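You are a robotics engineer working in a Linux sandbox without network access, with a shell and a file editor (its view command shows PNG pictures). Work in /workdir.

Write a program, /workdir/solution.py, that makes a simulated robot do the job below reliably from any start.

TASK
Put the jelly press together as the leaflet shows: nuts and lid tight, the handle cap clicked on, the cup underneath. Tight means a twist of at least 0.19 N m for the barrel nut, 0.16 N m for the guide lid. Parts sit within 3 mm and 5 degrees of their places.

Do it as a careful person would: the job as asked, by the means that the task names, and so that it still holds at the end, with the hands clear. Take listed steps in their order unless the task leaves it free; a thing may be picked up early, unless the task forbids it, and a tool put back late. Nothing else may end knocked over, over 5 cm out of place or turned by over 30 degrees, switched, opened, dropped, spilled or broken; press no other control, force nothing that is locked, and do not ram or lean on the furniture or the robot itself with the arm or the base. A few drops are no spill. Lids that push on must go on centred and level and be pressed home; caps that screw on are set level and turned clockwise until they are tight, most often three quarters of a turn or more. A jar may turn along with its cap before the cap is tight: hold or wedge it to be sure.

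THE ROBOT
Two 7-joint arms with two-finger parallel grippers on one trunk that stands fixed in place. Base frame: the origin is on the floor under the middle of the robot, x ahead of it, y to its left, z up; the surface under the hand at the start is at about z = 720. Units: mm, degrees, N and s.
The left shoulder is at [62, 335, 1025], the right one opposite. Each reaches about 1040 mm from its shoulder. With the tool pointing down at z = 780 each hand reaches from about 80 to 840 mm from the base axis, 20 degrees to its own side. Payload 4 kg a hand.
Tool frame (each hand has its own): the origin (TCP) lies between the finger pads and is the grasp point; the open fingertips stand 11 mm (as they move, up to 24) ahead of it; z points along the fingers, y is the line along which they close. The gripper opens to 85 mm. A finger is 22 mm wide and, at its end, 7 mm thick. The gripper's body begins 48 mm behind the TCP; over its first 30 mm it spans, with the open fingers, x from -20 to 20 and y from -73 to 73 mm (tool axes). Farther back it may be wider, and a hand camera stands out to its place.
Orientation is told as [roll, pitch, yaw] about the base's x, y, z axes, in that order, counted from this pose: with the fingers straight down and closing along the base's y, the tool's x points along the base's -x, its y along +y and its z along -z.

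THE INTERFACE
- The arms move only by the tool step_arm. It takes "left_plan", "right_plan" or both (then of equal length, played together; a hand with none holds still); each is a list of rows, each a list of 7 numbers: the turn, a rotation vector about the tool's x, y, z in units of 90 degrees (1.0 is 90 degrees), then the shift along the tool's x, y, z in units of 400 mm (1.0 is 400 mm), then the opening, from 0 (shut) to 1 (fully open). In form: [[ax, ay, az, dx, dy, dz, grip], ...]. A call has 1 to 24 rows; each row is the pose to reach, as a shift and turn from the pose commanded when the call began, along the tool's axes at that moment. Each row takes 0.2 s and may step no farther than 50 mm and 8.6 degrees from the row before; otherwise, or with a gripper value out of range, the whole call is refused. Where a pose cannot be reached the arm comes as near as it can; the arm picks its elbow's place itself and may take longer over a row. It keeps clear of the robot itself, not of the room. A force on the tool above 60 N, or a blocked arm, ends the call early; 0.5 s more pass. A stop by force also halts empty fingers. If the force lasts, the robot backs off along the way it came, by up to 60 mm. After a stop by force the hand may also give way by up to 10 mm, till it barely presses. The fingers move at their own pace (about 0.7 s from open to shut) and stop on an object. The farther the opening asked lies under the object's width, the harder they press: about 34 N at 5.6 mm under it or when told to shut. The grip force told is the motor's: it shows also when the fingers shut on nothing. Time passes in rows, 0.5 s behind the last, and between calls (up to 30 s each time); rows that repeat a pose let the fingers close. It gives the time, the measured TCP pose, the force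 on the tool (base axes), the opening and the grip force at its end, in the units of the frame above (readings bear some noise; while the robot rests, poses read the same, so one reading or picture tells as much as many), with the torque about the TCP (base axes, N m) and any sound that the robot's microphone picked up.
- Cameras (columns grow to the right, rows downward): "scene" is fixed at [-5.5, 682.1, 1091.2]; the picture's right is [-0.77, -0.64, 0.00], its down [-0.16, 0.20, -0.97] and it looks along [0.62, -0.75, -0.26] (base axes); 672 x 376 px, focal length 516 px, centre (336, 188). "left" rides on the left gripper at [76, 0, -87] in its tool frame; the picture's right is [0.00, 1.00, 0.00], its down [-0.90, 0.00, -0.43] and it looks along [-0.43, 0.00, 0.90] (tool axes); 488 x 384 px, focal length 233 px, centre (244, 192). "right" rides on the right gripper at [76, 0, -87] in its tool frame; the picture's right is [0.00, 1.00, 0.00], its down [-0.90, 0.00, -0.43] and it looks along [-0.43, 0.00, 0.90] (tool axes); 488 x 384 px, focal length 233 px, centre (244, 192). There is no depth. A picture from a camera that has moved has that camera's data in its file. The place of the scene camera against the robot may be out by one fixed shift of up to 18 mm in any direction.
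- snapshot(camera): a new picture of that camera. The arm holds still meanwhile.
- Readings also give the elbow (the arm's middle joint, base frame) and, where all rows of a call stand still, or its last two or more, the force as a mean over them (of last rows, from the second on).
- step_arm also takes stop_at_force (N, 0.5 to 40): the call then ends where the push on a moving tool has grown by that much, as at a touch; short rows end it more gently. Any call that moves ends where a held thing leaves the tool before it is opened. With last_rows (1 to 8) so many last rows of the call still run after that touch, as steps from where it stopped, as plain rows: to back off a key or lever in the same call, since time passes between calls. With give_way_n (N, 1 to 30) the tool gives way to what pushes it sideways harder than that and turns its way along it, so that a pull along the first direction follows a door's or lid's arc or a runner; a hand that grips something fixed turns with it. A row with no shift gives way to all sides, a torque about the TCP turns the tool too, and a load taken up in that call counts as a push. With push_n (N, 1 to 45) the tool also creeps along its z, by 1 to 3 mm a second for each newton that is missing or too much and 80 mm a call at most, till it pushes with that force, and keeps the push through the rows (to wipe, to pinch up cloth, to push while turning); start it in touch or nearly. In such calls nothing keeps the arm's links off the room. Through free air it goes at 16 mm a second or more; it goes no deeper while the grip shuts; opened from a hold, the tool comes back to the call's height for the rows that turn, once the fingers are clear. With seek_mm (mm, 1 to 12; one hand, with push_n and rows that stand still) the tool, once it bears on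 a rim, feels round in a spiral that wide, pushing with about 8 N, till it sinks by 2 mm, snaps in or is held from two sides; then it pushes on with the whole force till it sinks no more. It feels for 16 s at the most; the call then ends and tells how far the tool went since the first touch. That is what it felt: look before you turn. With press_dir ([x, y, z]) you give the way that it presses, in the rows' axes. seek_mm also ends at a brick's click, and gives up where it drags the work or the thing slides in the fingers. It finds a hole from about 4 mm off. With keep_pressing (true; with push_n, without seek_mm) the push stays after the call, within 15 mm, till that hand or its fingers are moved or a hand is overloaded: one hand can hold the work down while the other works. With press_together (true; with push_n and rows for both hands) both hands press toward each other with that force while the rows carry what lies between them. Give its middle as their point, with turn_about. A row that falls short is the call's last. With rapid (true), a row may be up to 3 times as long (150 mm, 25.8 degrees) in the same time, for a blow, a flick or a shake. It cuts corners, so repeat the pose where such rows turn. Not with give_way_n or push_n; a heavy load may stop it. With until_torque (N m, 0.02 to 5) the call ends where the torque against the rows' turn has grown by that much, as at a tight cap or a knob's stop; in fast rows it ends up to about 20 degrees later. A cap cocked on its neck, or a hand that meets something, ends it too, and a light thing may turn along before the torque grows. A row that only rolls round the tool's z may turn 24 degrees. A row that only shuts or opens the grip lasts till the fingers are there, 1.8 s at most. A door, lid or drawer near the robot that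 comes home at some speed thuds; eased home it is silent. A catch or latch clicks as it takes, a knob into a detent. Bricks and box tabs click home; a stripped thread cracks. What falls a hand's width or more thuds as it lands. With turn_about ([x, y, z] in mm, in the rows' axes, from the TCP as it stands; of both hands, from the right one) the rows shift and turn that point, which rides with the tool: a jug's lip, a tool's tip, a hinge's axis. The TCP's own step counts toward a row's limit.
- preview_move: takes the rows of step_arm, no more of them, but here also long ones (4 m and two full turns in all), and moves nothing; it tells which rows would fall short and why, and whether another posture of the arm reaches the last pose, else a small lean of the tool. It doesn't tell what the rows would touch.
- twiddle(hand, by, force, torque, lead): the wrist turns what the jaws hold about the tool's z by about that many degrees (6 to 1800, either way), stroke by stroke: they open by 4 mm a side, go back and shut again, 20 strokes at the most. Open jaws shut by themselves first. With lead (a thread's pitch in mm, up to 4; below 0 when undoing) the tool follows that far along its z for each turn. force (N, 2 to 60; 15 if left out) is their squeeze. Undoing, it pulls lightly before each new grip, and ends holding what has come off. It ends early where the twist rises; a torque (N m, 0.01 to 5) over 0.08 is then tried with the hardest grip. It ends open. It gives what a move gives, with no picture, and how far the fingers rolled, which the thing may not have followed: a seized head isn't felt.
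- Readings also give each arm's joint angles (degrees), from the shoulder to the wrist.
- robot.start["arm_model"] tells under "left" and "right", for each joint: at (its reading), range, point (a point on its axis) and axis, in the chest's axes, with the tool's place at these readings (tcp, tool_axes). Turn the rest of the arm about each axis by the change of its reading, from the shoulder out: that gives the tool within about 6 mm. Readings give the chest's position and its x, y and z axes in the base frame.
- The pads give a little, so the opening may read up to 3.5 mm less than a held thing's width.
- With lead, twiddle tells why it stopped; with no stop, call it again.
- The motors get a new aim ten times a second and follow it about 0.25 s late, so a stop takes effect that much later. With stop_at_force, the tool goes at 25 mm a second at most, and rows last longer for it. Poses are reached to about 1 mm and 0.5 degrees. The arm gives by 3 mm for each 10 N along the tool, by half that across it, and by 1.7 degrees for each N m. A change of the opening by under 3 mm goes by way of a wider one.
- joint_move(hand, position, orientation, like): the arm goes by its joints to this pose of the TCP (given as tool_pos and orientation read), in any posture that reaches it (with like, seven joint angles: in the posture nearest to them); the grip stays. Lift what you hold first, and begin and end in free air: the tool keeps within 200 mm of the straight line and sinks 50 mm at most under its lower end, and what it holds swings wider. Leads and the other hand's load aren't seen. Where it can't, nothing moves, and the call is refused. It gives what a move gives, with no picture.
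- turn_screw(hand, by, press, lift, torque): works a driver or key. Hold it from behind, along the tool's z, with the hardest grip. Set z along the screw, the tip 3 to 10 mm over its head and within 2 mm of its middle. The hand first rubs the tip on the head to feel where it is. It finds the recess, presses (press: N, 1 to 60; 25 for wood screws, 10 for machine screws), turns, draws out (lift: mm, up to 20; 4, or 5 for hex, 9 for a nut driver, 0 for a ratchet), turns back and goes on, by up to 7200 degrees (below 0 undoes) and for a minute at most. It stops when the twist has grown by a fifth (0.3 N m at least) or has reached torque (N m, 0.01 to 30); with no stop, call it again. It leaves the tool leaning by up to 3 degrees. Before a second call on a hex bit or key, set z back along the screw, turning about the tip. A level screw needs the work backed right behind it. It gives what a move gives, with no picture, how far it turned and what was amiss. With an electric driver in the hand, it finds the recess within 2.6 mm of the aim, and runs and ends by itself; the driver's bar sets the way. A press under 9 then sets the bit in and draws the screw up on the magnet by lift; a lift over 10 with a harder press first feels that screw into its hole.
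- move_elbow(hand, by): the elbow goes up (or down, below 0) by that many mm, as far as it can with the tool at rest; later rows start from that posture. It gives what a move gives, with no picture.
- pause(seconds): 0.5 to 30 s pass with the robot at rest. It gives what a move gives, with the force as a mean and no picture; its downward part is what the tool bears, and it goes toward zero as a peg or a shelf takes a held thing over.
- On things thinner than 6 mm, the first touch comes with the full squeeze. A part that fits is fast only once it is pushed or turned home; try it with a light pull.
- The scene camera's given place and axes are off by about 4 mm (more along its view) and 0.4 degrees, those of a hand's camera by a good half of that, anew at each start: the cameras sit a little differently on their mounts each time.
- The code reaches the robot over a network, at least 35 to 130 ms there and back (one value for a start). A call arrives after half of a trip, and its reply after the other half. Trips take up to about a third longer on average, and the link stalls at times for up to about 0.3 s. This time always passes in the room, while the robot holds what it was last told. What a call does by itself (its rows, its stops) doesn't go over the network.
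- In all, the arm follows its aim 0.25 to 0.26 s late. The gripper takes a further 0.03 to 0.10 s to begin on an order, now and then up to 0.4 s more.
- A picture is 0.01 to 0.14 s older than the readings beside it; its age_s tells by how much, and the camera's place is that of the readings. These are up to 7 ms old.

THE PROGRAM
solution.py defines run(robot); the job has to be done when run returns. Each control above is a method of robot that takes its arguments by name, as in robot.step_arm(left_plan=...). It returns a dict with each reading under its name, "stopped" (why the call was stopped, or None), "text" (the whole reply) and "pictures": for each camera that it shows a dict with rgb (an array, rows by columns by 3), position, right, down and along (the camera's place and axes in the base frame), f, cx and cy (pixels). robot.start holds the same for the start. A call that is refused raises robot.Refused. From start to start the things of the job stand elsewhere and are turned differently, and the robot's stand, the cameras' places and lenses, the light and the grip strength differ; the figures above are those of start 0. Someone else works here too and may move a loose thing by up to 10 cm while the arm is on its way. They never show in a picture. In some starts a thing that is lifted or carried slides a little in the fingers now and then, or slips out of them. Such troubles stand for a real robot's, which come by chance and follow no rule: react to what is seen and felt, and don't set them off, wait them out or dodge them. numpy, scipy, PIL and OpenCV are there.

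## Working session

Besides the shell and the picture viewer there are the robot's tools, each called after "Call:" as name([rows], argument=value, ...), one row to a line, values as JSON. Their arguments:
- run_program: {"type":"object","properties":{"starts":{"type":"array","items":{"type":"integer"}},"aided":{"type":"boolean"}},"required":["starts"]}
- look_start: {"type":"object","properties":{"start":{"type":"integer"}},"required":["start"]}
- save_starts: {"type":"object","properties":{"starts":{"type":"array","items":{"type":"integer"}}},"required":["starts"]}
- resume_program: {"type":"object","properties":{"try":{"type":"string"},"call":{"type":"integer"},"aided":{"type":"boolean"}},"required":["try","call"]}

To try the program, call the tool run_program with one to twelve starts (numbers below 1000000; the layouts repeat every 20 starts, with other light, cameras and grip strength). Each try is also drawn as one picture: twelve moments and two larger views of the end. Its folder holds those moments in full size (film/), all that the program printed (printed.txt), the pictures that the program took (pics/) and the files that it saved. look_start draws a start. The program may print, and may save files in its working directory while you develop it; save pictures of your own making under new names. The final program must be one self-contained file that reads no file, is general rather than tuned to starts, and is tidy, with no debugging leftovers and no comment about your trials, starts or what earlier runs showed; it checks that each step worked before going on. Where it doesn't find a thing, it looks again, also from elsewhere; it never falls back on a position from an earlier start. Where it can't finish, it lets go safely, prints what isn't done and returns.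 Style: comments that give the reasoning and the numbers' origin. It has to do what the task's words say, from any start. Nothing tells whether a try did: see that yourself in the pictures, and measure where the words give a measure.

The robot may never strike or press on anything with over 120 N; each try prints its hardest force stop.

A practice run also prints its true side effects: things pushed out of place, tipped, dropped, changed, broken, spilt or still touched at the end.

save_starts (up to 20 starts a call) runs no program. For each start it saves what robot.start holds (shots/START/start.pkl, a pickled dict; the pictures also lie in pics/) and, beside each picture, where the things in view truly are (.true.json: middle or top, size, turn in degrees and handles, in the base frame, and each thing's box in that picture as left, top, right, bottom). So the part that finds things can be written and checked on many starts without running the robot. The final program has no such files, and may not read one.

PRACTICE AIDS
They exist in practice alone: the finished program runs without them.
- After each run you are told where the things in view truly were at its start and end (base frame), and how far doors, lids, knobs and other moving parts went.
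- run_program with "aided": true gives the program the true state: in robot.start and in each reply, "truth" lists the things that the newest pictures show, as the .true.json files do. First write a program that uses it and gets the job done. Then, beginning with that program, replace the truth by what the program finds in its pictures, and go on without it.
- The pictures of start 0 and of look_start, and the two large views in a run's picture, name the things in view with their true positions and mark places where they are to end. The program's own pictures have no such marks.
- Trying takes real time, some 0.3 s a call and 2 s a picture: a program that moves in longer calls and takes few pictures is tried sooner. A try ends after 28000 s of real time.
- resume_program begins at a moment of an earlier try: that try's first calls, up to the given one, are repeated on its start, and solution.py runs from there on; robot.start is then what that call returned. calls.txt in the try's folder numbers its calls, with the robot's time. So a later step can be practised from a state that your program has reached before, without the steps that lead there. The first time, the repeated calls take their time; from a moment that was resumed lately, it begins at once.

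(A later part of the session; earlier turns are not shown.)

Call:
run_program(starts=[0,1,2,3,4,5,7,9,11,12,13,14], aided=true)

```text
start 0: the program ran to its end; ended at 456 s after 195 calls; force stops 0; side effects: none; picture: runs/023_start0/film.png
truly, at the start (base frame, mm): press stand middle [500.0, 68.0, 779.0], turned -90.0 degrees; catch cup middle [318.0, -54.0, 741.0], turned -17.0 degrees; press barrel middle [525.0, 244.0, 750.0], turned -3.0 degrees; pierced basket middle [354.0, 228.0, 753.0], turned -80.0 degrees; plunger middle [614.0, 166.0, 784.0], turned 71.0 degrees; handle bar middle [345.0, 103.0, 727.0], turned -81.0 degrees; barrel nut middle [634.0, 40.0, 728.0], turned -12.0 degrees; barrel nut middle [287.0, 45.0, 728.0], turned -151.0 degrees; guide lid middle [565.0, -86.0, 736.0], turned 63.0 degrees; handle cap middle [605.0, 113.0, 728.0], turned 19.0 degrees; address label middle [618.0, 376.0, 795.0], turned -90.0 degrees; red tape gun middle [422.0, 373.0, 749.0], turned 2.0 degrees; label feeder middle [651.0, 376.0, 757.0], turned -90.0 degrees; brown carton right wall middle [447.0, 546.0, 724.0], turned to 2.0 degrees (shut 90.0, open 0.0); brown carton back wall middle [447.0, 576.0, 731.0], turned to 178.0 degrees (shut 90.0, open 0.0); brown carton back top flap middle [572.0, 576.0, 731.0], turned to 0.0 degrees (shut 90.0, open 0.0)
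truly, at the end (base frame, mm): press stand middle [500.0, 68.0, 779.0], turned -90.0 degrees; catch cup middle [318.0, -54.0, 741.0], turned -17.0 degrees; press barrel middle [517.0, 193.0, 745.0], turned -14.0 degrees; pierced basket middle [354.0, 228.0, 753.0], turned -80.0 degrees; plunger middle [618.0, 165.0, 784.0], turned 72.0 degrees; handle bar middle [345.0, 103.0, 727.0], turned -81.0 degrees; barrel nut middle [634.0, 40.0, 728.0], turned -12.0 degrees; barrel nut middle [287.0, 45.0, 728.0], turned -151.0 degrees; guide lid middle [565.0, -86.0, 736.0], turned 63.0 degrees; handle cap middle [605.0, 113.0, 728.0], turned 19.0 degrees; red tape gun middle [422.0, 373.0, 749.0], turned 2.0 degrees; address label middle [618.0, 376.0, 795.0], turned -90.0 degrees; brown carton back top flap middle [572.0, 576.0, 731.0], turned to 0.0 degrees (shut 90.0, open 0.0); label feeder middle [651.0, 376.0, 757.0], turned -90.0 degrees
truly, parts that move: brown carton right wall turns from 90 (shut) to 0 (open) degrees: 2 at the start, 2 to 2 on the way, 2 at the end; brown carton back wall turns from 90 (shut) to 0 (open) degrees: 178 at the start, 178 to 178 on the way, 178 at the end; brown carton back top flap turns from 90 (shut) to 0 (open) degrees: 0 at the start, 0 to 0 on the way, 0 at the end; brown carton right bottom flap turns from 90 (shut) to 0 (open) degrees: -0 at the start, -0 to -0 on the way, -0 at the end; brown carton right top flap turns from 90 (shut) to 0 (open) degrees: -0 at the start, -0 to -0 on the way, -0 at the end; brown carton back bottom flap turns from 90 (shut) to 0 (open) degrees: 0 at the start, 0 to 0 on the way, 0 at the end
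dropped
reaching for the barrel: stopped in row 14 (left hand): the force on the tool changed by as much as was asked; the commanded pose now lies on the row's line, as far along as the tool got
reaching for the barrel: stopped in row 13 (left hand): the force on the tool changed by as much as was asked; the commanded pose now lies on the row's line, as far along as the tool got
reaching for the barrel: stopped in row 14 (left hand): the force on the tool changed by as much as was asked; the commanded pose now lies on the row's line, as far along as the tool got
reaching for the barrel: stopped in row 14 (left hand): the force on the tool changed by as much as was asked; the commanded pose now lies on the row's line, as far along as the tool got
reaching for the barrel: stopped in row 14 (left hand): the force on the tool changed by as much as was asked; the commanded pose now lies on the row's line, as far along as the tool got
Not done: barrel, nut, nut, basket, plunger, lid, bar, cap, cup, the last check

start 1: the program ran to its end; ended at 1583 s after 780 calls; force stops 0; side effects: none; picture: runs/023_start1/film.png
truly, at the start (base frame, mm): press stand middle [578.0, 13.0, 779.0], turned -135.0 degrees; catch cup middle [419.0, -51.0, 741.0], turned 130.0 degrees; press barrel middle [728.0, 92.0, 750.0], turned -57.0 degrees; pierced basket middle [543.0, 153.0, 753.0], turned -101.0 degrees; plunger middle [594.0, -163.0, 784.0], turned 75.0 degrees; handle bar middle [488.0, 215.0, 727.0], turned -145.0 degrees; barrel nut middle [602.0, 234.0, 728.0], turned -164.0 degrees; barrel nut middle [402.0, 87.0, 728.0], turned -84.0 degrees; guide lid middle [508.0, -150.0, 736.0], turned 42.0 degrees; handle cap middle [351.0, 44.0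, 728.0], turned 104.0 degrees; leaflet middle [775.0, -170.0, 853.0], turned -135.0 degrees; red tape gun middle [739.0, 284.0, 749.0], turned -43.0 degrees
truly, at the end (base frame, mm): press stand middle [578.0, 13.0, 779.0], turned -135.0 degrees; catch cup middle [419.0, -51.0, 741.0], turned 130.0 degrees; press barrel middle [571.0, 19.0, 822.0], turned -135.0 degrees; plunger middle [571.0, 19.0, 862.0], turned 153.0 degrees; handle bar middle [97.0, 193.0, 53.0], turned 0.0 degrees; barrel nut middle [617.0, 66.0, 830.0], turned 27.0 degrees; barrel nut middle [525.0, -26.0, 830.0], turned -104.0 degrees; guide lid middle [571.0, 19.0, 858.0], turned 66.0 degrees; handle cap middle [351.0, 44.0, 728.0], turned 104.0 degrees
truly, parts that move: brown carton back top flap turns from 90 (shut) to 0 (open) degrees: 0 at the start, 0 to 0 on the way, 0 at the end; brown carton back wall turns from 90 (shut) to 0 (open) degrees: 178 at the start, 178 to 178 on the way, 178 at the end; brown carton right top flap turns from 90 (shut) to 0 (open) degrees: -0 at the start, -0 to -0 on the way, -0 at the end; brown carton right wall turns from 90 (shut) to 0 (open) degrees: 2 at the start, 2 to 2 on the way, 2 at the end; brown carton right bottom flap turns from 90 (shut) to 0 (open) degrees: -0 at the start, -0 to -0 on the way, -0 at the end; brown carton back bottom flap turns from 90 (shut) to 0 (open) degrees: 0 at the start, 0 to 0 on the way, 0 at the end
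dropped
dropped
dropped
dropped
dropped
dropped
dropped
floor
Not done: bar, cap, cup, the last check

start 2: the program ran to its end; ended at 686 s after 273 calls; force stops 0; side effects: none; picture: runs/023_start2/film.png
truly, at the start (base frame, mm): press stand middle [498.0, 74.0, 779.0], turned -89.0 degrees; catch cup middle [339.0, -88.0, 741.0], turned 26.0 degrees; press barrel middle [541.0, 232.0, 750.0], turned -21.0 degrees; pierced basket middle [318.0, 258.0, 753.0], turned 74.0 degrees; plunger middle [453.0, -137.0, 784.0], turned 152.0 degrees; handle bar middle [302.0, 128.0, 727.0], turned -11.0 degrees; barrel nut middle [477.0, -62.0, 728.0], turned 126.0 degrees; barrel nut middle [328.0, 59.0, 728.0], turned -113.0 degrees; guide lid middle [576.0, -77.0, 736.0], turned -104.0 degrees; handle cap middle [607.0, 114.0, 728.0], turned 149.0 degrees; address label middle [618.0, 376.0, 795.0], turned -90.0 degrees; red tape gun middle [421.0, 373.0, 749.0], turned 2.0 degrees; leaflet middle [747.0, 74.0, 853.0], turned -91.0 degrees; label feeder middle [651.0, 376.0, 757.0], turned -90.0 degrees
truly, at the end (base frame, mm): press stand middle [498.0, 74.0, 779.0], turned -89.0 degrees; catch cup middle [339.0, -88.0, 741.0], turned 26.0 degrees; press barrel middle [575.0, 281.0, 744.0], turned -5.0 degrees; pierced basket middle [318.0, 258.0, 753.0], turned 74.0 degrees; plunger middle [453.0, -137.0, 784.0], turned 152.0 degrees; handle bar middle [302.0, 128.0, 727.0], turned -11.0 degrees; barrel nut middle [477.0, -62.0, 728.0], turned 126.0 degrees; barrel nut middle [328.0, 59.0, 728.0], turned -113.0 degrees; guide lid middle [576.0, -77.0, 736.0], turned -104.0 degrees; handle cap middle [607.0, 114.0, 728.0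], turned 149.0 degrees; red tape gun middle [422.0, 375.0, 749.0], turned 7.0 degrees; address label middle [618.0, 376.0, 795.0], turned -90.0 degrees; brown carton back wall middle [447.0, 576.0, 731.0], turned to 178.0 degrees (shut 90.0, open 0.0); brown carton back bottom flap middle [321.0, 576.0, 731.0], turned to 0.0 degrees (shut 90.0, open 0.0); brown carton back top flap middle [572.0, 576.0, 731.0], turned to 0.0 degrees (shut 90.0, open 0.0); label feeder middle [651.0, 376.0, 757.0], turned -90.0 degrees
truly, parts that move: brown carton right wall turns from 90 (shut) to 0 (open) degrees: 2 at the start, 2 to 2 on the way, 2 at the end; brown carton back wall turns from 90 (shut) to 0 (open) degrees: 178 at the start, 178 to 178 on the way, 178 at the end; brown carton right top flap turns from 90 (shut) to 0 (open) degrees: -0 at the start, -0 to -0 on the way, -0 at the end; brown carton right bottom flap turns from 90 (shut) to 0 (open) degrees: -0 at the start, -0 to -0 on the way, -0 at the end; brown carton back bottom flap turns from 90 (shut) to 0 (open) degrees: 0 at the start, 0 to 0 on the way, 0 at the end; brown carton back top flap turns from 90 (shut) to 0 (open) degrees: 0 at the start, 0 to 0 on the way, 0 at the end
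dropped
dropped
reaching for the barrel: stopped in row 14 (left hand): the force on the tool changed by as much as was asked; the commanded pose now lies on the row's line, as far along as the tool got
reaching for the barrel: stopped in row 14 (left hand): the force on the tool changed by as much as was asked; the commanded pose now lies on the row's line, as far along as the tool got
reaching for the barrel: stopped in row 14 (left hand): the force on the tool changed by as much as was asked; the commanded pose now lies on the row's line, as far along as the tool got
the barrel is no longer where it was
Not done: barrel, nut, nut, basket, plunger, lid, bar, cap, cup, the last check

start 3: the program ran to its end; ended at 1017 s after 490 calls; force stops 0; side effects: none; picture: runs/023_start3/film.png
truly, at the start (base frame, mm): press stand middle [568.0, 15.0, 779.0], turned 94.0 degrees; catch cup middle [411.0, -147.0, 741.0], turned 78.0 degrees; press barrel middle [547.0, 200.0, 750.0], turned -5.0 degrees; pierced basket middle [366.0, 208.0, 753.0], turned -120.0 degrees; plunger middle [531.0, -146.0, 784.0], turned -110.0 degrees; handle bar middle [372.0, 44.0, 727.0], turned -88.0 degrees; barrel nut middle [420.0, -13.0, 728.0], turned -126.0 degrees; barrel nut middle [445.0, 119.0, 728.0], turned -100.0 degrees; guide lid middle [698.0, -171.0, 736.0], turned -80.0 degrees; handle cap middle [362.0, -54.0, 728.0], turned -137.0 degrees; red tape gun middle [471.0, 323.0, 749.0], turned 2.0 degrees; address label middle [668.0, 326.0, 795.0], turned -90.0 degrees; label feeder middle [701.0, 326.0, 757.0], turned -90.0 degrees; brown carton right wall middle [497.0, 496.0, 724.0], turned to 2.0 degrees (shut 90.0, open 0.0); brown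 carton right top flap middle [618.0, 496.0, 724.0], turned to -0.0 degrees (shut 90.0, open 0.0); brown carton back wall middle [497.0, 526.0, 731.0], turned to 178.0 degrees (shut 90.0, open 0.0)
truly, at the end (base frame, mm): press stand middle [567.0, 15.0, 779.0], turned 94.0 degrees; catch cup middle [411.0, -147.0, 741.0], turned 78.0 degrees; press barrel middle [578.0, 17.0, 822.0], turned -86.0 degrees; pierced basket middle [537.0, 257.0, 741.0], turned -95.0 degrees; plunger middle [531.0, -146.0, 784.0], turned -110.0 degrees; handle bar middle [372.0, 44.0, 727.0], turned -88.0 degrees; barrel nut middle [582.0, -49.0, 830.0], turned -137.0 degrees; barrel nut middle [572.0, 81.0, 830.0], turned -131.0 degrees; guide lid middle [698.0, -171.0, 736.0], turned -80.0 degrees; handle cap middle [362.0, -54.0, 728.0], turned -137.0 degrees; brown carton back wall middle [497.0, 526.0, 731.0], turned to 178.0 degrees (shut 90.0, open 0.0); brown carton back bottom flap middle [371.0, 526.0, 731.0], turned to 0.0 degrees (shut 90.0, open 0.0); brown carton right wall middle [497.0, 496.0, 724.0], turned to 2.0 degrees (shut 90.0, open 0.0); brown carton right bottom flap middle [375.0, 496.0, 724.0], turned to -0.0 degrees (shut 90.0, open 0.0); red tape gun middle [465.0, 330.0, 749.0], turned 3.0 degrees; address label middle [668.0, 326.0, 795.0], turned -90.0 degrees
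truly, parts that move: brown carton right wall turns from 90 (shut) to 0 (open) degrees: 2 at the start, 2 to 2 on the way, 2 at the end; brown carton right top flap turns from 90 (shut) to 0 (open) degrees: -0 at the start, -0 to -0 on the way, -0 at the end; brown carton back wall turns from 90 (shut) to 0 (open) degrees: 178 at the start, 178 to 178 on the way, 178 at the end; brown carton right bottom flap turns from 90 (shut) to 0 (open) degrees: -0 at the start, -0 to -0 on the way, -0 at the end; brown carton back bottom flap turns from 90 (shut) to 0 (open) degrees: 0 at the start, 0 to 0 on the way, 0 at the end; brown carton back top flap turns from 90 (shut) to 0 (open) degrees: 0 at the start, 0 to 0 on the way, 0 at the end
dropped
dropped
dropped
reaching for the basket: stopped in row 12 (left hand): the force on the tool changed by as much as was asked; the commanded pose now lies on the row's line, as far along as the tool got
reaching for the basket: stopped in row 12 (left hand): the force on the tool changed by as much as was asked; the commanded pose now lies on the row's line, as far along as the tool got
reaching for the basket: stopped in row 13 (left hand): the force on the tool changed by as much as was asked; the commanded pose now lies on the row's line, as far along as the tool got
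reaching for the basket: stopped in row 13 (left hand): the force on the tool changed by as much as was asked; the commanded pose now lies on the row's line, as far along as the tool got
reaching for the basket: stopped in row 13 (left hand): the force on the tool changed by as much as was asked; the commanded pose now lies on the row's line, as far along as the tool got
Not done: basket, plunger, lid, bar, cap, cup, the last check

start 4: the program ran to its end; ended at 436 s after 194 calls; force stops 0; side effects: none; picture: runs/023_start4/film.png
truly, at the start (base frame, mm): press stand middle [450.0, 18.0, 779.0], turned -90.0 degrees; catch cup middle [282.0, -120.0, 741.0], turned 91.0 degrees; press barrel middle [489.0, 183.0, 750.0], turned 177.0 degrees; pierced basket middle [278.0, 202.0, 753.0], turned 161.0 degrees; plunger middle [449.0, -110.0, 784.0], turned -29.0 degrees; handle bar middle [289.0, 99.0, 727.0], turned -53.0 degrees; barrel nut middle [257.0, 14.0, 728.0], turned 165.0 degrees; barrel nut middle [302.0, 18.0, 728.0], turned -75.0 degrees; guide lid middle [579.0, -114.0, 736.0], turned 0.0 degrees; handle cap middle [205.0, 31.0, 728.0], turned 53.0 degrees; address label middle [568.0, 326.0, 795.0], turned -90.0 degrees; red tape gun middle [372.0, 323.0, 749.0], turned 2.0 degrees; label feeder middle [601.0, 326.0, 757.0], turned -90.0 degrees; leaflet middle [733.0, 27.0, 853.0], turned -89.0 degrees
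truly, at the end (base frame, mm): press stand middle [450.0, 18.0, 779.0], turned -90.0 degrees; catch cup middle [282.0, -120.0, 741.0], turned 91.0 degrees; press barrel middle [549.0, 133.0, 745.0], turned 174.0 degrees; pierced basket middle [278.0, 202.0, 753.0], turned 161.0 degrees; plunger middle [449.0, -110.0, 784.0], turned -29.0 degrees; handle bar middle [289.0, 99.0, 727.0], turned -53.0 degrees; barrel nut middle [257.0, 14.0, 728.0], turned 165.0 degrees; barrel nut middle [302.0, 18.0, 728.0], turned -75.0 degrees; guide lid middle [579.0, -114.0, 736.0], turned 0.0 degrees; handle cap middle [205.0, 31.0, 728.0], turned 53.0 degrees; address label middle [568.0, 326.0, 795.0], turned -90.0 degrees; brown carton back wall middle [397.0, 526.0, 731.0], turned to 178.0 degrees (shut 90.0, open 0.0); brown carton right wall middle [397.0, 496.0, 724.0], turned to 2.0 degrees (shut 90.0, open 0.0); brown carton back top flap middle [522.0, 526.0, 731.0], turned to 0.0 degrees (shut 90.0, open 0.0); red tape gun middle [372.0, 323.0, 749.0], turned 2.0 degrees; brown carton back bottom flap middle [272.0, 526.0, 731.0], turned to 0.0 degrees (shut 90.0, open 0.0)
truly, parts that move: brown carton right top flap turns from 90 (shut) to 0 (open) degrees: -0 at the start, -0 to -0 on the way, -0 at the end; brown carton back top flap turns from 90 (shut) to 0 (open) degrees: 0 at the start, 0 to 0 on the way, 0 at the end; brown carton right wall turns from 90 (shut) to 0 (open) degrees: 2 at the start, 2 to 2 on the way, 2 at the end; brown carton back wall turns from 90 (shut) to 0 (open) degrees: 178 at the start, 178 to 178 on the way, 178 at the end; brown carton back bottom flap turns from 90 (shut) to 0 (open) degrees: 0 at the start, 0 to 0 on the way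, 0 at the end
dropped
reaching for the barrel: stopped in row 15 (left hand): the force on the tool changed by as much as was asked; the commanded pose now lies on the row's line, as far along as the tool got
reaching for the barrel: stopped in row 12 (left hand): the force on the tool changed by as much as was asked; the commanded pose now lies on the row's line, as far along as the tool got
reaching for the barrel: stopped in row 15 (left hand): the force on the tool changed by as much as was asked; the commanded pose now lies on the row's line, as far along as the tool got
reaching for the barrel: stopped in row 11 (left hand): the force on the tool changed by as much as was asked; the commanded pose now lies on the row's line, as far along as the tool got
reaching for the barrel: stopped in row 15 (left hand): the force on the tool changed by as much as was asked; the commanded pose now lies on the row's line, as far along as the tool got
Not done: barrel, nut, nut, basket, plunger, lid, bar, cap, cup, the last check

start 5: the program ran to its end; ended at 1231 s after 505 calls; force stops 0; side effects: none; picture: runs/023_start5/film.png
truly, at the start (base frame, mm): press stand middle [544.0, 57.0, 779.0], turned 179.0 degrees; catch cup middle [314.0, -35.0, 741.0], turned -4.0 degrees; press barrel middle [575.0, 223.0, 750.0], turned -27.0 degrees; pierced basket middle [378.0, 113.0, 753.0], turned 146.0 degrees; plunger middle [404.0, -54.0, 784.0], turned 56.0 degrees; handle bar middle [284.0, 91.0, 727.0], turned -94.0 degrees; barrel nut middle [355.0, 202.0, 728.0], turned 45.0 degrees; barrel nut middle [437.0, -120.0, 728.0], turned -57.0 degrees; guide lid middle [588.0, -83.0, 736.0], turned 35.0 degrees; handle cap middle [308.0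, 229.0, 728.0], turned -38.0 degrees; red tape gun middle [422.0, 373.0, 749.0], turned 2.0 degrees; address label middle [618.0, 376.0, 795.0], turned -90.0 degrees
truly, at the end (base frame, mm): press stand middle [544.0, 57.0, 779.0], turned 179.0 degrees; catch cup middle [314.0, -35.0, 741.0], turned -4.0 degrees; press barrel middle [545.0, 67.0, 822.0], turned -2.0 degrees; pierced basket middle [516.0, 57.0, 763.0], turned 71.0 degrees; plunger middle [404.0, -54.0, 784.0], turned 56.0 degrees; handle bar middle [284.0, 91.0, 727.0], turned -94.0 degrees; barrel nut middle [480.0, 68.0, 830.0], turned 17.0 degrees; barrel nut middle [610.0, 65.0, 830.0], turned -67.0 degrees; guide lid middle [588.0, -83.0, 736.0], turned 35.0 degrees; handle cap middle [308.0, 229.0, 728.0], turned -38.0 degrees; red tape gun middle [422.0, 373.0, 749.0], turned 2.0 degrees; address label middle [618.0, 376.0, 795.0], turned -90.0 degrees; brown carton right wall middle [447.0, 546.0, 724.0], turned to 2.0 degrees (shut 90.0, open 0.0); brown carton back wall middle [447.0, 576.0, 731.0], turned to 178.0 degrees (shut 90.0, open 0.0); brown carton right bottom flap middle [326.0, 546.0, 724.0], turned to -0.0 degrees (shut 90.0, open 0.0); brown carton back bottom flap middle [322.0, 576.0, 731.0], turned to 0.0 degrees (shut 90.0, open 0.0)
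truly, parts that move: brown carton right wall turns from 90 (shut) to 0 (open) degrees: 2 at the start, 2 to 2 on the way, 2 at the end; brown carton back wall turns from 90 (shut) to 0 (open) degrees: 178 at the start, 178 to 178 on the way, 178 at the end; brown carton right bottom flap turns from 90 (shut) to 0 (open) degrees: -0 at the start, -0 to -0 on the way, -0 at the end; brown carton back bottom flap turns from 90 (shut) to 0 (open) degrees: 0 at the start, 0 to 0 on the way, 0 at the end; brown carton right top flap turns from 90 (shut) to 0 (open) degrees: -0 at the start, -0 to -0 on the way, -0 at the end; brown carton back top flap turns from 90 (shut) to 0 (open) degrees: 0 at the start, 0 to 0 on the way, 0 at the end
dropped
dropped
no arm can bring the basket to its place
no arm can bring the basket to its place
no arm can bring the basket to its place
no arm can bring the basket to its place
no arm can bring the basket to its place
Not done: basket, plunger, lid, bar, cap, cup, the last check

start 7: the program ran to its end; ended at 537 s after 211 calls; force stops 0; side effects: none; picture: runs/023_start7/film.png
truly, at the start (base frame, mm): press stand middle [500.0, 18.0, 779.0], turned -90.0 degrees; catch cup middle [330.0, -124.0, 741.0], turned 126.0 degrees; press barrel middle [534.0, 182.0, 750.0], turned 154.0 degrees; pierced basket middle [334.0, 170.0, 753.0], turned -30.0 degrees; plunger middle [494.0, -154.0, 784.0], turned 76.0 degrees; handle bar middle [351.0, -7.0, 727.0], turned 25.0 degrees; barrel nut middle [360.0, 79.0, 728.0], turned -25.0 degrees; barrel nut middle [419.0, 185.0, 728.0], turned 60.0 degrees; guide lid middle [576.0, -155.0, 736.0], turned 85.0 degrees; handle cap middle [420.0, -172.0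, 728.0], turned -33.0 degrees; address label middle [618.0, 326.0, 795.0], turned -90.0 degrees; red tape gun middle [421.0, 323.0, 749.0], turned 2.0 degrees; label feeder middle [651.0, 326.0, 757.0], turned -90.0 degrees; leaflet middle [738.0, 31.0, 853.0], turned -93.0 degrees; brown carton right wall middle [447.0, 496.0, 724.0], turned to 2.0 degrees (shut 90.0, open 0.0); brown carton right top flap middle [568.0, 496.0, 724.0], turned to -0.0 degrees (shut 90.0, open 0.0)
truly, at the end (base frame, mm): press stand middle [500.0, 18.0, 779.0], turned -90.0 degrees; catch cup middle [330.0, -124.0, 741.0], turned 126.0 degrees; press barrel middle [555.0, 183.0, 745.0], turned -177.0 degrees; pierced basket middle [334.0, 170.0, 753.0], turned -30.0 degrees; plunger middle [494.0, -154.0, 784.0], turned 76.0 degrees; handle bar middle [351.0, -7.0, 727.0], turned 25.0 degrees; barrel nut middle [360.0, 79.0, 728.0], turned -25.0 degrees; barrel nut middle [419.0, 185.0, 728.0], turned 60.0 degrees; guide lid middle [576.0, -155.0, 736.0], turned 85.0 degrees; handle cap middle [420.0, -172.0, 728.0], turned -33.0 degrees; brown carton back wall middle [447.0, 526.0, 731.0], turned to 178.0 degrees (shut 90.0, open 0.0); red tape gun middle [421.0, 323.0, 749.0], turned 2.0 degrees; address label middle [618.0, 326.0, 795.0], turned -90.0 degrees; brown carton back top flap middle [572.0, 526.0, 731.0], turned to 0.0 degrees (shut 90.0, open 0.0); brown carton left wall middle [447.0, 696.0, 728.0], turned to 2.0 degrees (shut 90.0, open 0.0); label feeder middle [651.0, 326.0, 757.0], turned -90.0 degrees
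truly, parts that move: brown carton right wall turns from 90 (shut) to 0 (open) degrees: 2 at the start, 2 to 2 on the way, 2 at the end; brown carton right top flap turns from 90 (shut) to 0 (open) degrees: -0 at the start, -0 to -0 on the way, -0 at the end; brown carton back wall turns from 90 (shut) to 0 (open) degrees: 178 at the start, 178 to 178 on the way, 178 at the end; brown carton back bottom flap turns from 90 (shut) to 0 (open) degrees: 0 at the start, 0 to 0 on the way, 0 at the end; brown carton right bottom flap turns from 90 (shut) to 0 (open) degrees: -0 at the start, -0 to -0 on the way, -0 at the end; brown carton back top flap turns from 90 (shut) to 0 (open) degrees: 0 at the start, 0 to 0 on the way, 0 at the end; brown carton left wall turns from 90 (shut) to 0 (open) degrees: 2 at the start, 2 to 2 on the way, 2 at the end
dropped
dropped
reaching for the barrel: stopped in row 15 (left hand): the force on the tool changed by as much as was asked; the commanded pose now lies on the row's line, as far along as the tool got
reaching for the barrel: stopped in row 15 (left hand): the force on the tool changed by as much as was asked; the commanded pose now lies on the row's line, as far along as the tool got
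reaching for the barrel: stopped in row 13 (left hand): the force on the tool changed by as much as was asked; the commanded pose now lies on the row's line, as far along as the tool got
reaching for the barrel: stopped in row 15 (left hand): the force on the tool changed by as much as was asked; the commanded pose now lies on the row's line, as far along as the tool got
Not done: barrel, nut, nut, basket, plunger, lid, bar, cap, cup, the last check

start 9: the program ran to its end; ended at 614 s after 254 calls; force stops 0; side effects: none; picture: runs/023_start9/film.png
truly, at the start (base frame, mm): press stand middle [504.0, 135.0, 779.0], turned -79.0 degrees; catch cup middle [334.0, -18.0, 741.0], turned -128.0 degrees; press barrel middle [474.0, 290.0, 750.0], turned 0.0 degrees; pierced basket middle [316.0, 317.0, 753.0], turned -85.0 degrees; plunger middle [436.0, -23.0, 784.0], turned 164.0 degrees; handle bar middle [361.0, 106.0, 727.0], turned -76.0 degrees; barrel nut middle [630.0, 103.0, 728.0], turned 0.0 degrees; barrel nut middle [320.0, 242.0, 728.0], turned 155.0 degrees; guide lid middle [573.0, -34.0, 736.0], turned -69.0 degrees; handle cap middle [361.0, 190.0, 728.0], turned 127.0 degrees; red tape gun middle [421.0, 423.0, 749.0], turned 2.0 degrees; address label middle [618.0, 426.0, 795.0], turned -90.0 degrees; label feeder middle [651.0, 426.0, 757.0], turned -90.0 degrees; leaflet middle [769.0, 128.0, 853.0], turned -90.0 degrees; brown carton right wall middle [447.0, 596.0, 724.0], turned to 2.0 degrees (shut 90.0, open 0.0)
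truly, at the end (base frame, mm): press stand middle [504.0, 135.0, 779.0], turned -79.0 degrees; catch cup middle [334.0, -18.0, 741.0], turned -128.0 degrees; press barrel middle [364.0, 55.0, 744.0], turned -51.0 degrees; pierced basket middle [316.0, 317.0, 753.0], turned -85.0 degrees; plunger middle [440.0, -37.0, 784.0], turned 172.0 degrees; handle bar middle [256.0, 72.0, 727.0], turned 38.0 degrees; barrel nut middle [630.0, 103.0, 728.0], turned 0.0 degrees; barrel nut middle [320.0, 242.0, 728.0], turned 155.0 degrees; guide lid middle [573.0, -34.0, 736.0], turned -69.0 degrees; handle cap middle [361.0, 190.0, 728.0], turned 127.0 degrees; red tape gun middle [421.0, 423.0, 749.0], turned 2.0 degrees; address label middle [618.0, 426.0, 795.0], turned -90.0 degrees; brown carton right wall middle [447.0, 596.0, 724.0], turned to 2.0 degrees (shut 90.0, open 0.0); brown carton back wall middle [447.0, 626.0, 731.0], turned to 178.0 degrees (shut 90.0, open 0.0); brown carton right bottom flap middle [325.0, 596.0, 724.0], turned to -0.0 degrees (shut 90.0, open 0.0); label feeder middle [651.0, 426.0, 757.0], turned -90.0 degrees
truly, parts that move: brown carton right wall turns from 90 (shut) to 0 (open) degrees: 2 at the start, 2 to 2 on the way, 2 at the end; brown carton right top flap turns from 90 (shut) to 0 (open) degrees: -0 at the start, -0 to -0 on the way, -0 at the end; brown carton back wall turns from 90 (shut) to 0 (open) degrees: 178 at the start, 178 to 178 on the way, 178 at the end; brown carton right bottom flap turns from 90 (shut) to 0 (open) degrees: -0 at the start, -0 to -0 on the way, -0 at the end
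dropped
reaching for the barrel: stopped in row 13 (left hand): the force on the tool changed by as much as was asked; the commanded pose now lies on the row's line, as far along as the tool got
reaching for the barrel: stopped in row 14 (left hand): the force on the tool changed by as much as was asked; the commanded pose now lies on the row's line, as far along as the tool got
reaching for the barrel: stopped in row 14 (right hand): the force on the tool changed by as much as was asked; the commanded pose now lies on the row's line, as far along as the tool got
reaching for the barrel: stopped in row 14 (right hand): the force on the tool changed by as much as was asked; the commanded pose now lies on the row's line, as far along as the tool got
reaching for the barrel: stopped in row 14 (right hand): the force on the tool changed by as much as was asked; the commanded pose now lies on the row's line, as far along as the tool got
Not done: barrel, nut, nut, basket, plunger, lid, bar, cap, cup, the last check

start 11: the program ran to its end; ended at 2552 s after 1061 calls; force stops 0; side effects: none; picture: runs/023_start11/film.png
truly, at the start (base frame, mm): press stand middle [584.0, 99.0, 779.0], turned -90.0 degrees; catch cup middle [436.0, -40.0, 741.0], turned 33.0 degrees; press barrel middle [588.0, -42.0, 750.0], turned -6.0 degrees; pierced basket middle [454.0, 175.0, 753.0], turned 178.0 degrees; plunger middle [733.0, -15.0, 784.0], turned 27.0 degrees; handle bar middle [558.0, 267.0, 727.0], turned 9.0 degrees; barrel nut middle [397.0, 139.0, 728.0], turned -67.0 degrees; barrel nut middle [644.0, 304.0, 728.0], turned 174.0 degrees; guide lid middle [668.0, 234.0, 736.0], turned -96.0 degrees; handle cap middle [477.0, 238.0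, 728.0], turned -141.0 degrees; red tape gun middle [522.0, 423.0, 749.0], turned 2.0 degrees; address label middle [718.0, 426.0, 795.0], turned -90.0 degrees; label feeder middle [751.0, 426.0, 757.0], turned -90.0 degrees
truly, at the end (base frame, mm): press stand middle [584.0, 99.0, 779.0], turned -90.0 degrees; catch cup middle [436.0, -40.0, 741.0], turned 33.0 degrees; press barrel middle [574.0, 99.0, 822.0], turned -90.0 degrees; pierced basket middle [454.0, 175.0, 753.0], turned 178.0 degrees; plunger middle [733.0, -15.0, 784.0], turned 27.0 degrees; handle bar middle [558.0, 267.0, 727.0], turned 9.0 degrees; barrel nut middle [574.0, 164.0, 830.0], turned -80.0 degrees; barrel nut middle [697.0, 349.0, 728.0], turned 93.0 degrees; guide lid middle [668.0, 234.0, 736.0], turned -96.0 degrees; handle cap middle [477.0, 238.0, 728.0], turned -141.0 degrees; red tape gun middle [522.0, 423.0, 749.0], turned 2.0 degrees; brown carton right wall middle [547.0, 596.0, 724.0], turned to 2.0 degrees (shut 90.0, open 0.0); brown carton back wall middle [547.0, 626.0, 731.0], turned to 178.0 degrees (shut 90.0, open 0.0); address label middle [718.0, 426.0, 795.0], turned -90.0 degrees; brown carton right top flap middle [668.0, 596.0, 724.0], turned to -0.0 degrees (shut 90.0, open 0.0); brown carton back top flap middle [672.0, 626.0, 731.0], turned to 0.0 degrees (shut 90.0, open 0.0)
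truly, parts that move: brown carton right bottom flap turns from 90 (shut) to 0 (open) degrees: -0 at the start, -0 to -0 on the way, -0 at the end; brown carton back bottom flap turns from 90 (shut) to 0 (open) degrees: 0 at the start, 0 to 0 on the way, 0 at the end; brown carton right wall turns from 90 (shut) to 0 (open) degrees: 2 at the start, 2 to 2 on the way, 2 at the end; brown carton back wall turns from 90 (shut) to 0 (open) degrees: 178 at the start, 178 to 178 on the way, 178 at the end; brown carton right top flap turns from 90 (shut) to 0 (open) degrees: -0 at the start, -0 to -0 on the way, -0 at the end; brown carton back top flap turns from 90 (shut) to 0 (open) degrees: 0 at the start, 0 to 0 on the way, 0 at the end
dropped
dropped
dropped
no arm can bring the nut to its place
no arm can bring the nut to its place
no arm can bring the nut to its place
no arm can bring the nut to its place
the nut is no longer where it was
the nut cannot be found
Not done: nut, basket, plunger, lid, bar, cap, cup, the last check

start 12: the program ran to its end; ended at 2275 s after 1053 calls; force stops 0; side effects: press basket was dropped, not set down; press plunger was dropped, not set down; picture: runs/023_start12/film.png
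truly, at the start (base frame, mm): press stand middle [638.0, 119.0, 779.0], turned -83.0 degrees; catch cup middle [479.0, -29.0, 741.0], turned -86.0 degrees; press barrel middle [645.0, 295.0, 750.0], turned -9.0 degrees; pierced basket middle [470.0, 170.0, 753.0], turned 145.0 degrees; plunger middle [392.0, 175.0, 784.0], turned -39.0 degrees; handle bar middle [404.0, 80.0, 727.0], turned 29.0 degrees; barrel nut middle [455.0, 295.0, 728.0], turned -136.0 degrees; barrel nut middle [480.0, 91.0, 728.0], turned 16.0 degrees; guide lid middle [635.0, -50.0, 736.0], turned -173.0 degrees; handle cap middle [435.0, 248.0, 728.0], turned 19.0 degrees; red tape gun middle [522.0, 423.0, 749.0], turned 2.0 degrees; address label middle [718.0, 426.0, 795.0], turned -90.0 degrees; brown carton right bottom flap middle [426.0, 596.0, 724.0], turned to -0.0 degrees (shut 90.0, open 0.0); brown carton right wall middle [547.0, 596.0, 724.0], turned to 2.0 degrees (shut 90.0, open 0.0); label feeder middle [751.0, 426.0, 757.0], turned -90.0 degrees; brown carton back bottom flap middle [422.0, 626.0, 731.0], turned to 0.0 degrees (shut 90.0, open 0.0)
truly, at the end (base frame, mm): press stand middle [638.0, 119.0, 779.0], turned -83.0 degrees; catch cup middle [477.0, -32.0, 741.0], turned -92.0 degrees; press barrel middle [628.0, 117.0, 822.0], turned -83.0 degrees; plunger middle [629.0, 118.0, 862.0], turned 138.0 degrees; handle bar middle [628.0, 118.0, 910.0], turned 97.0 degrees; barrel nut middle [636.0, 53.0, 830.0], turned 178.0 degrees; barrel nut middle [620.0, 182.0, 830.0], turned -5.0 degrees; guide lid middle [628.0, 117.0, 858.0], turned -121.0 degrees; handle cap middle [573.0, 169.0, 744.0], turned -68.0 degrees; red tape gun middle [522.0, 423.0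, 749.0], turned 2.0 degrees; address label middle [718.0, 426.0, 795.0], turned -90.0 degrees; brown carton back top flap middle [672.0, 626.0, 731.0], turned to 0.0 degrees (shut 90.0, open 0.0)
truly, parts that move: brown carton right bottom flap turns from 90 (shut) to 0 (open) degrees: -0 at the start, -0 to -0 on the way, -0 at the end; brown carton right wall turns from 90 (shut) to 0 (open) degrees: 2 at the start, 2 to 2 on the way, 2 at the end; brown carton back bottom flap turns from 90 (shut) to 0 (open) degrees: 0 at the start, 0 to 0 on the way, 0 at the end; brown carton back wall turns from 90 (shut) to 0 (open) degrees: 178 at the start, 178 to 178 on the way, 178 at the end; brown carton right top flap turns from 90 (shut) to 0 (open) degrees: -0 at the start, -0 to -0 on the way, -0 at the end; brown carton back top flap turns from 90 (shut) to 0 (open) degrees: 0 at the start, 0 to 0 on the way, 0 at the end
the barrel is no longer where it was
dropped
dropped
dropped
dropped
carrying the plunger: stopped in row 14 (right hand): the held thing left the tool; the commanded pose is now the measured one
dropped
dropped
dropped
dropped
dropped
no arm can bring the cap to its place
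no arm can bring the cap to its place
no arm can bring the cap to its place
no arm can bring the cap to its place
no arm can bring the cap to its place
Not done: cap, cup, the last check

start 13: the program ran to its end; ended at 1836 s after 908 calls; force stops 0; side effects: press plunger was dropped, not set down; press basket was dropped, not set down; picture: runs/023_start13/film.png
truly, at the start (base frame, mm): press stand middle [628.0, 129.0, 779.0], turned -88.0 degrees; catch cup middle [469.0, -30.0, 741.0], turned -90.0 degrees; press barrel middle [641.0, 297.0, 750.0], turned 1.0 degrees; pierced basket middle [435.0, 310.0, 753.0], turned -167.0 degrees; plunger middle [503.0, 49.0, 784.0], turned -67.0 degrees; handle bar middle [416.0, 65.0, 727.0], turned 95.0 degrees; barrel nut middle [504.0, 304.0, 728.0], turned -34.0 degrees; barrel nut middle [616.0, -48.0, 728.0], turned 112.0 degrees; guide lid middle [700.0, -15.0, 736.0], turned -178.0 degrees; handle cap middle [505.0, 150.0, 728.0], turned -88.0 degrees; red tape gun middle [522.0, 423.0, 749.0], turned 2.0 degrees; address label middle [718.0, 426.0, 795.0], turned -90.0 degrees; label feeder middle [751.0, 426.0, 757.0], turned -90.0 degrees; brown carton right bottom flap middle [426.0, 596.0, 724.0], turned to -0.0 degrees (shut 90.0, open 0.0); brown carton right wall middle [547.0, 596.0, 724.0], turned to 2.0 degrees (shut 90.0, open 0.0); brown carton back wall middle [547.0, 626.0, 731.0], turned to 178.0 degrees (shut 90.0, open 0.0)
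truly, at the end (base frame, mm): press stand middle [627.0, 129.0, 779.0], turned -88.0 degrees; catch cup middle [587.0, 128.0, 755.0], turned -88.0 degrees; press barrel middle [617.0, 130.0, 822.0], turned -89.0 degrees; plunger middle [617.0, 129.0, 862.0], turned -67.0 degrees; handle bar middle [618.0, 129.0, 910.0], turned 93.0 degrees; barrel nut middle [615.0, 194.0, 830.0], turned -68.0 degrees; barrel nut middle [619.0, 64.0, 830.0], turned 98.0 degrees; guide lid middle [617.0, 130.0, 858.0], turned 133.0 degrees; handle cap middle [617.0, 129.0, 925.0], turned 22.0 degrees; red tape gun middle [522.0, 423.0, 749.0], turned 2.0 degrees; brown carton right bottom flap middle [426.0, 596.0, 724.0], turned to -0.0 degrees (shut 90.0, open 0.0); brown carton back bottom flap middle [422.0, 626.0, 731.0], turned to 0.0 degrees (shut 90.0, open 0.0); brown carton right wall middle [547.0, 596.0, 724.0], turned to 2.0 degrees (shut 90.0, open 0.0); brown carton back wall middle [547.0, 626.0, 731.0], turned to 178.0 degrees (shut 90.0, open 0.0); address label middle [718.0, 426.0, 795.0], turned -90.0 degrees; brown carton back top flap middle [672.0, 626.0, 731.0], turned to 0.0 degrees (shut 90.0, open 0.0)
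truly, parts that move: brown carton right bottom flap turns from 90 (shut) to 0 (open) degrees: -0 at the start, -0 to -0 on the way, -0 at the end; brown carton right wall turns from 90 (shut) to 0 (open) degrees: 2 at the start, 2 to 2 on the way, 2 at the end; brown carton back wall turns from 90 (shut) to 0 (open) degrees: 178 at the start, 178 to 178 on the way, 178 at the end; brown carton back bottom flap turns from 90 (shut) to 0 (open) degrees: 0 at the start, 0 to 0 on the way, 0 at the end; brown carton right top flap turns from 90 (shut) to 0 (open) degrees: -0 at the start, -0 to -0 on the way, -0 at the end; brown carton back top flap turns from 90 (shut) to 0 (open) degrees: 0 at the start, 0 to 0 on the way, 0 at the end
the barrel is no longer where it was
dropped
dropped
dropped
dropped
dropped
dropped
dropped
dropped
The press is put together.

start 14: the program ran to its end; ended at 1834 s after 927 calls; force stops 0; side effects: press plunger was dropped, not set down; press basket was dropped, not set down; picture: runs/023_start14/film.png
truly, at the start (base frame, mm): press stand middle [468.0, -52.0, 779.0], turned -77.0 degrees; catch cup middle [395.0, -223.0, 741.0], turned -89.0 degrees; press barrel middle [564.0, 123.0, 750.0], turned 17.0 degrees; pierced basket middle [368.0, 107.0, 753.0], turned 41.0 degrees; plunger middle [622.0, -24.0, 784.0], turned -20.0 degrees; handle bar middle [297.0, -123.0, 727.0], turned 125.0 degrees; barrel nut middle [312.0, -21.0, 728.0], turned 136.0 degrees; barrel nut middle [604.0, -92.0, 728.0], turned -143.0 degrees; guide lid middle [580.0, -203.0, 736.0], turned -105.0 degrees; handle cap middle [290.0, 133.0, 728.0], turned 117.0 degrees; address label middle [618.0, 276.0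, 795.0], turned -90.0 degrees; red tape gun middle [421.0, 273.0, 749.0], turned 2.0 degrees; label feeder middle [651.0, 276.0, 757.0], turned -90.0 degrees; leaflet middle [781.0, -16.0, 853.0], turned -91.0 degrees; brown carton right top flap middle [568.0, 446.0, 724.0], turned to -0.0 degrees (shut 90.0, open 0.0); brown carton right wall middle [447.0, 446.0, 724.0], turned to 2.0 degrees (shut 90.0, open 0.0)
truly, at the end (base frame, mm): press stand middle [468.0, -52.0, 779.0], turned -77.0 degrees; catch cup middle [433.0, -60.0, 755.0], turned -77.0 degrees; press barrel middle [459.0, -54.0, 822.0], turned 103.0 degrees; plunger middle [459.0, -54.0, 862.0], turned -99.0 degrees; handle bar middle [459.0, -54.0, 910.0], turned 103.0 degrees; barrel nut middle [444.0, 10.0, 830.0], turned 134.0 degrees; barrel nut middle [473.0, -117.0, 830.0], turned -165.0 degrees; guide lid middle [459.0, -54.0, 858.0], turned -82.0 degrees; handle cap middle [459.0, -54.0, 925.0], turned 78.0 degrees; brown carton back wall middle [447.0, 476.0, 731.0], turned to 178.0 degrees (shut 90.0, open 0.0); brown carton back bottom flap middle [321.0, 476.0, 731.0], turned to 0.0 degrees (shut 90.0, open 0.0); brown carton back top flap middle [572.0, 476.0, 731.0], turned to 0.0 degrees (shut 90.0, open 0.0); red tape gun middle [421.0, 273.0, 749.0], turned 2.0 degrees; brown carton left wall middle [447.0, 646.0, 728.0], turned to 2.0 degrees (shut 90.0, open 0.0); address label middle [618.0, 276.0, 795.0], turned -90.0 degrees; brown carton left bottom flap middle [325.0, 646.0, 728.0], turned to 0.0 degrees (shut 90.0, open 0.0)
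truly, parts that move: brown carton right top flap turns from 90 (shut) to 0 (open) degrees: -0 at the start, -0 to -0 on the way, -0 at the end; brown carton right wall turns from 90 (shut) to 0 (open) degrees: 2 at the start, 2 to 2 on the way, 2 at the end; brown carton right bottom flap turns from 90 (shut) to 0 (open) degrees: -0 at the start, -0 to -0 on the way, -0 at the end; brown carton back top flap turns from 90 (shut) to 0 (open) degrees: 0 at the start, 0 to 0 on the way, 0 at the end; brown carton back wall turns from 90 (shut) to 0 (open) degrees: 178 at the start, 178 to 178 on the way, 178 at the end; brown carton back bottom flap turns from 90 (shut) to 0 (open) degrees: 0 at the start, 0 to 0 on the way, 0 at the end; brown carton left wall turns from 90 (shut) to 0 (open) degrees: 2 at the start, 2 to 2 on the way, 2 at the end; brown carton left bottom flap turns from 90 (shut) to 0 (open) degrees: 0 at the start, 0 to 0 on the way, 0 at the end
dropped
dropped
dropped
dropped
dropped
dropped
dropped
dropped
The press is put together.
```

```bash
cd /workdir && ls && wc -l src/*.py && ls -d tries/023* 2>/dev/null | head -20
```

```text
build.py
old
pics
runs
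shots
solution.py
src
src_v1
src_v2
src_v3
start0
tools
view
    86 src/a_base.py
   219 src/b_arm.py
   174 src/c_shapes.py
   286 src/d_vision.py
   103 src/e_room.py
   154 src/f_parts.py
   231 src/g_scene.py
   508 src/h_job.py
    70 src/x_drop.py
    12 src/x_hand.py
    49 src/x_inject.py
    35 src/x_survey.py
    30 src/z_debug.py
  1957 total
```

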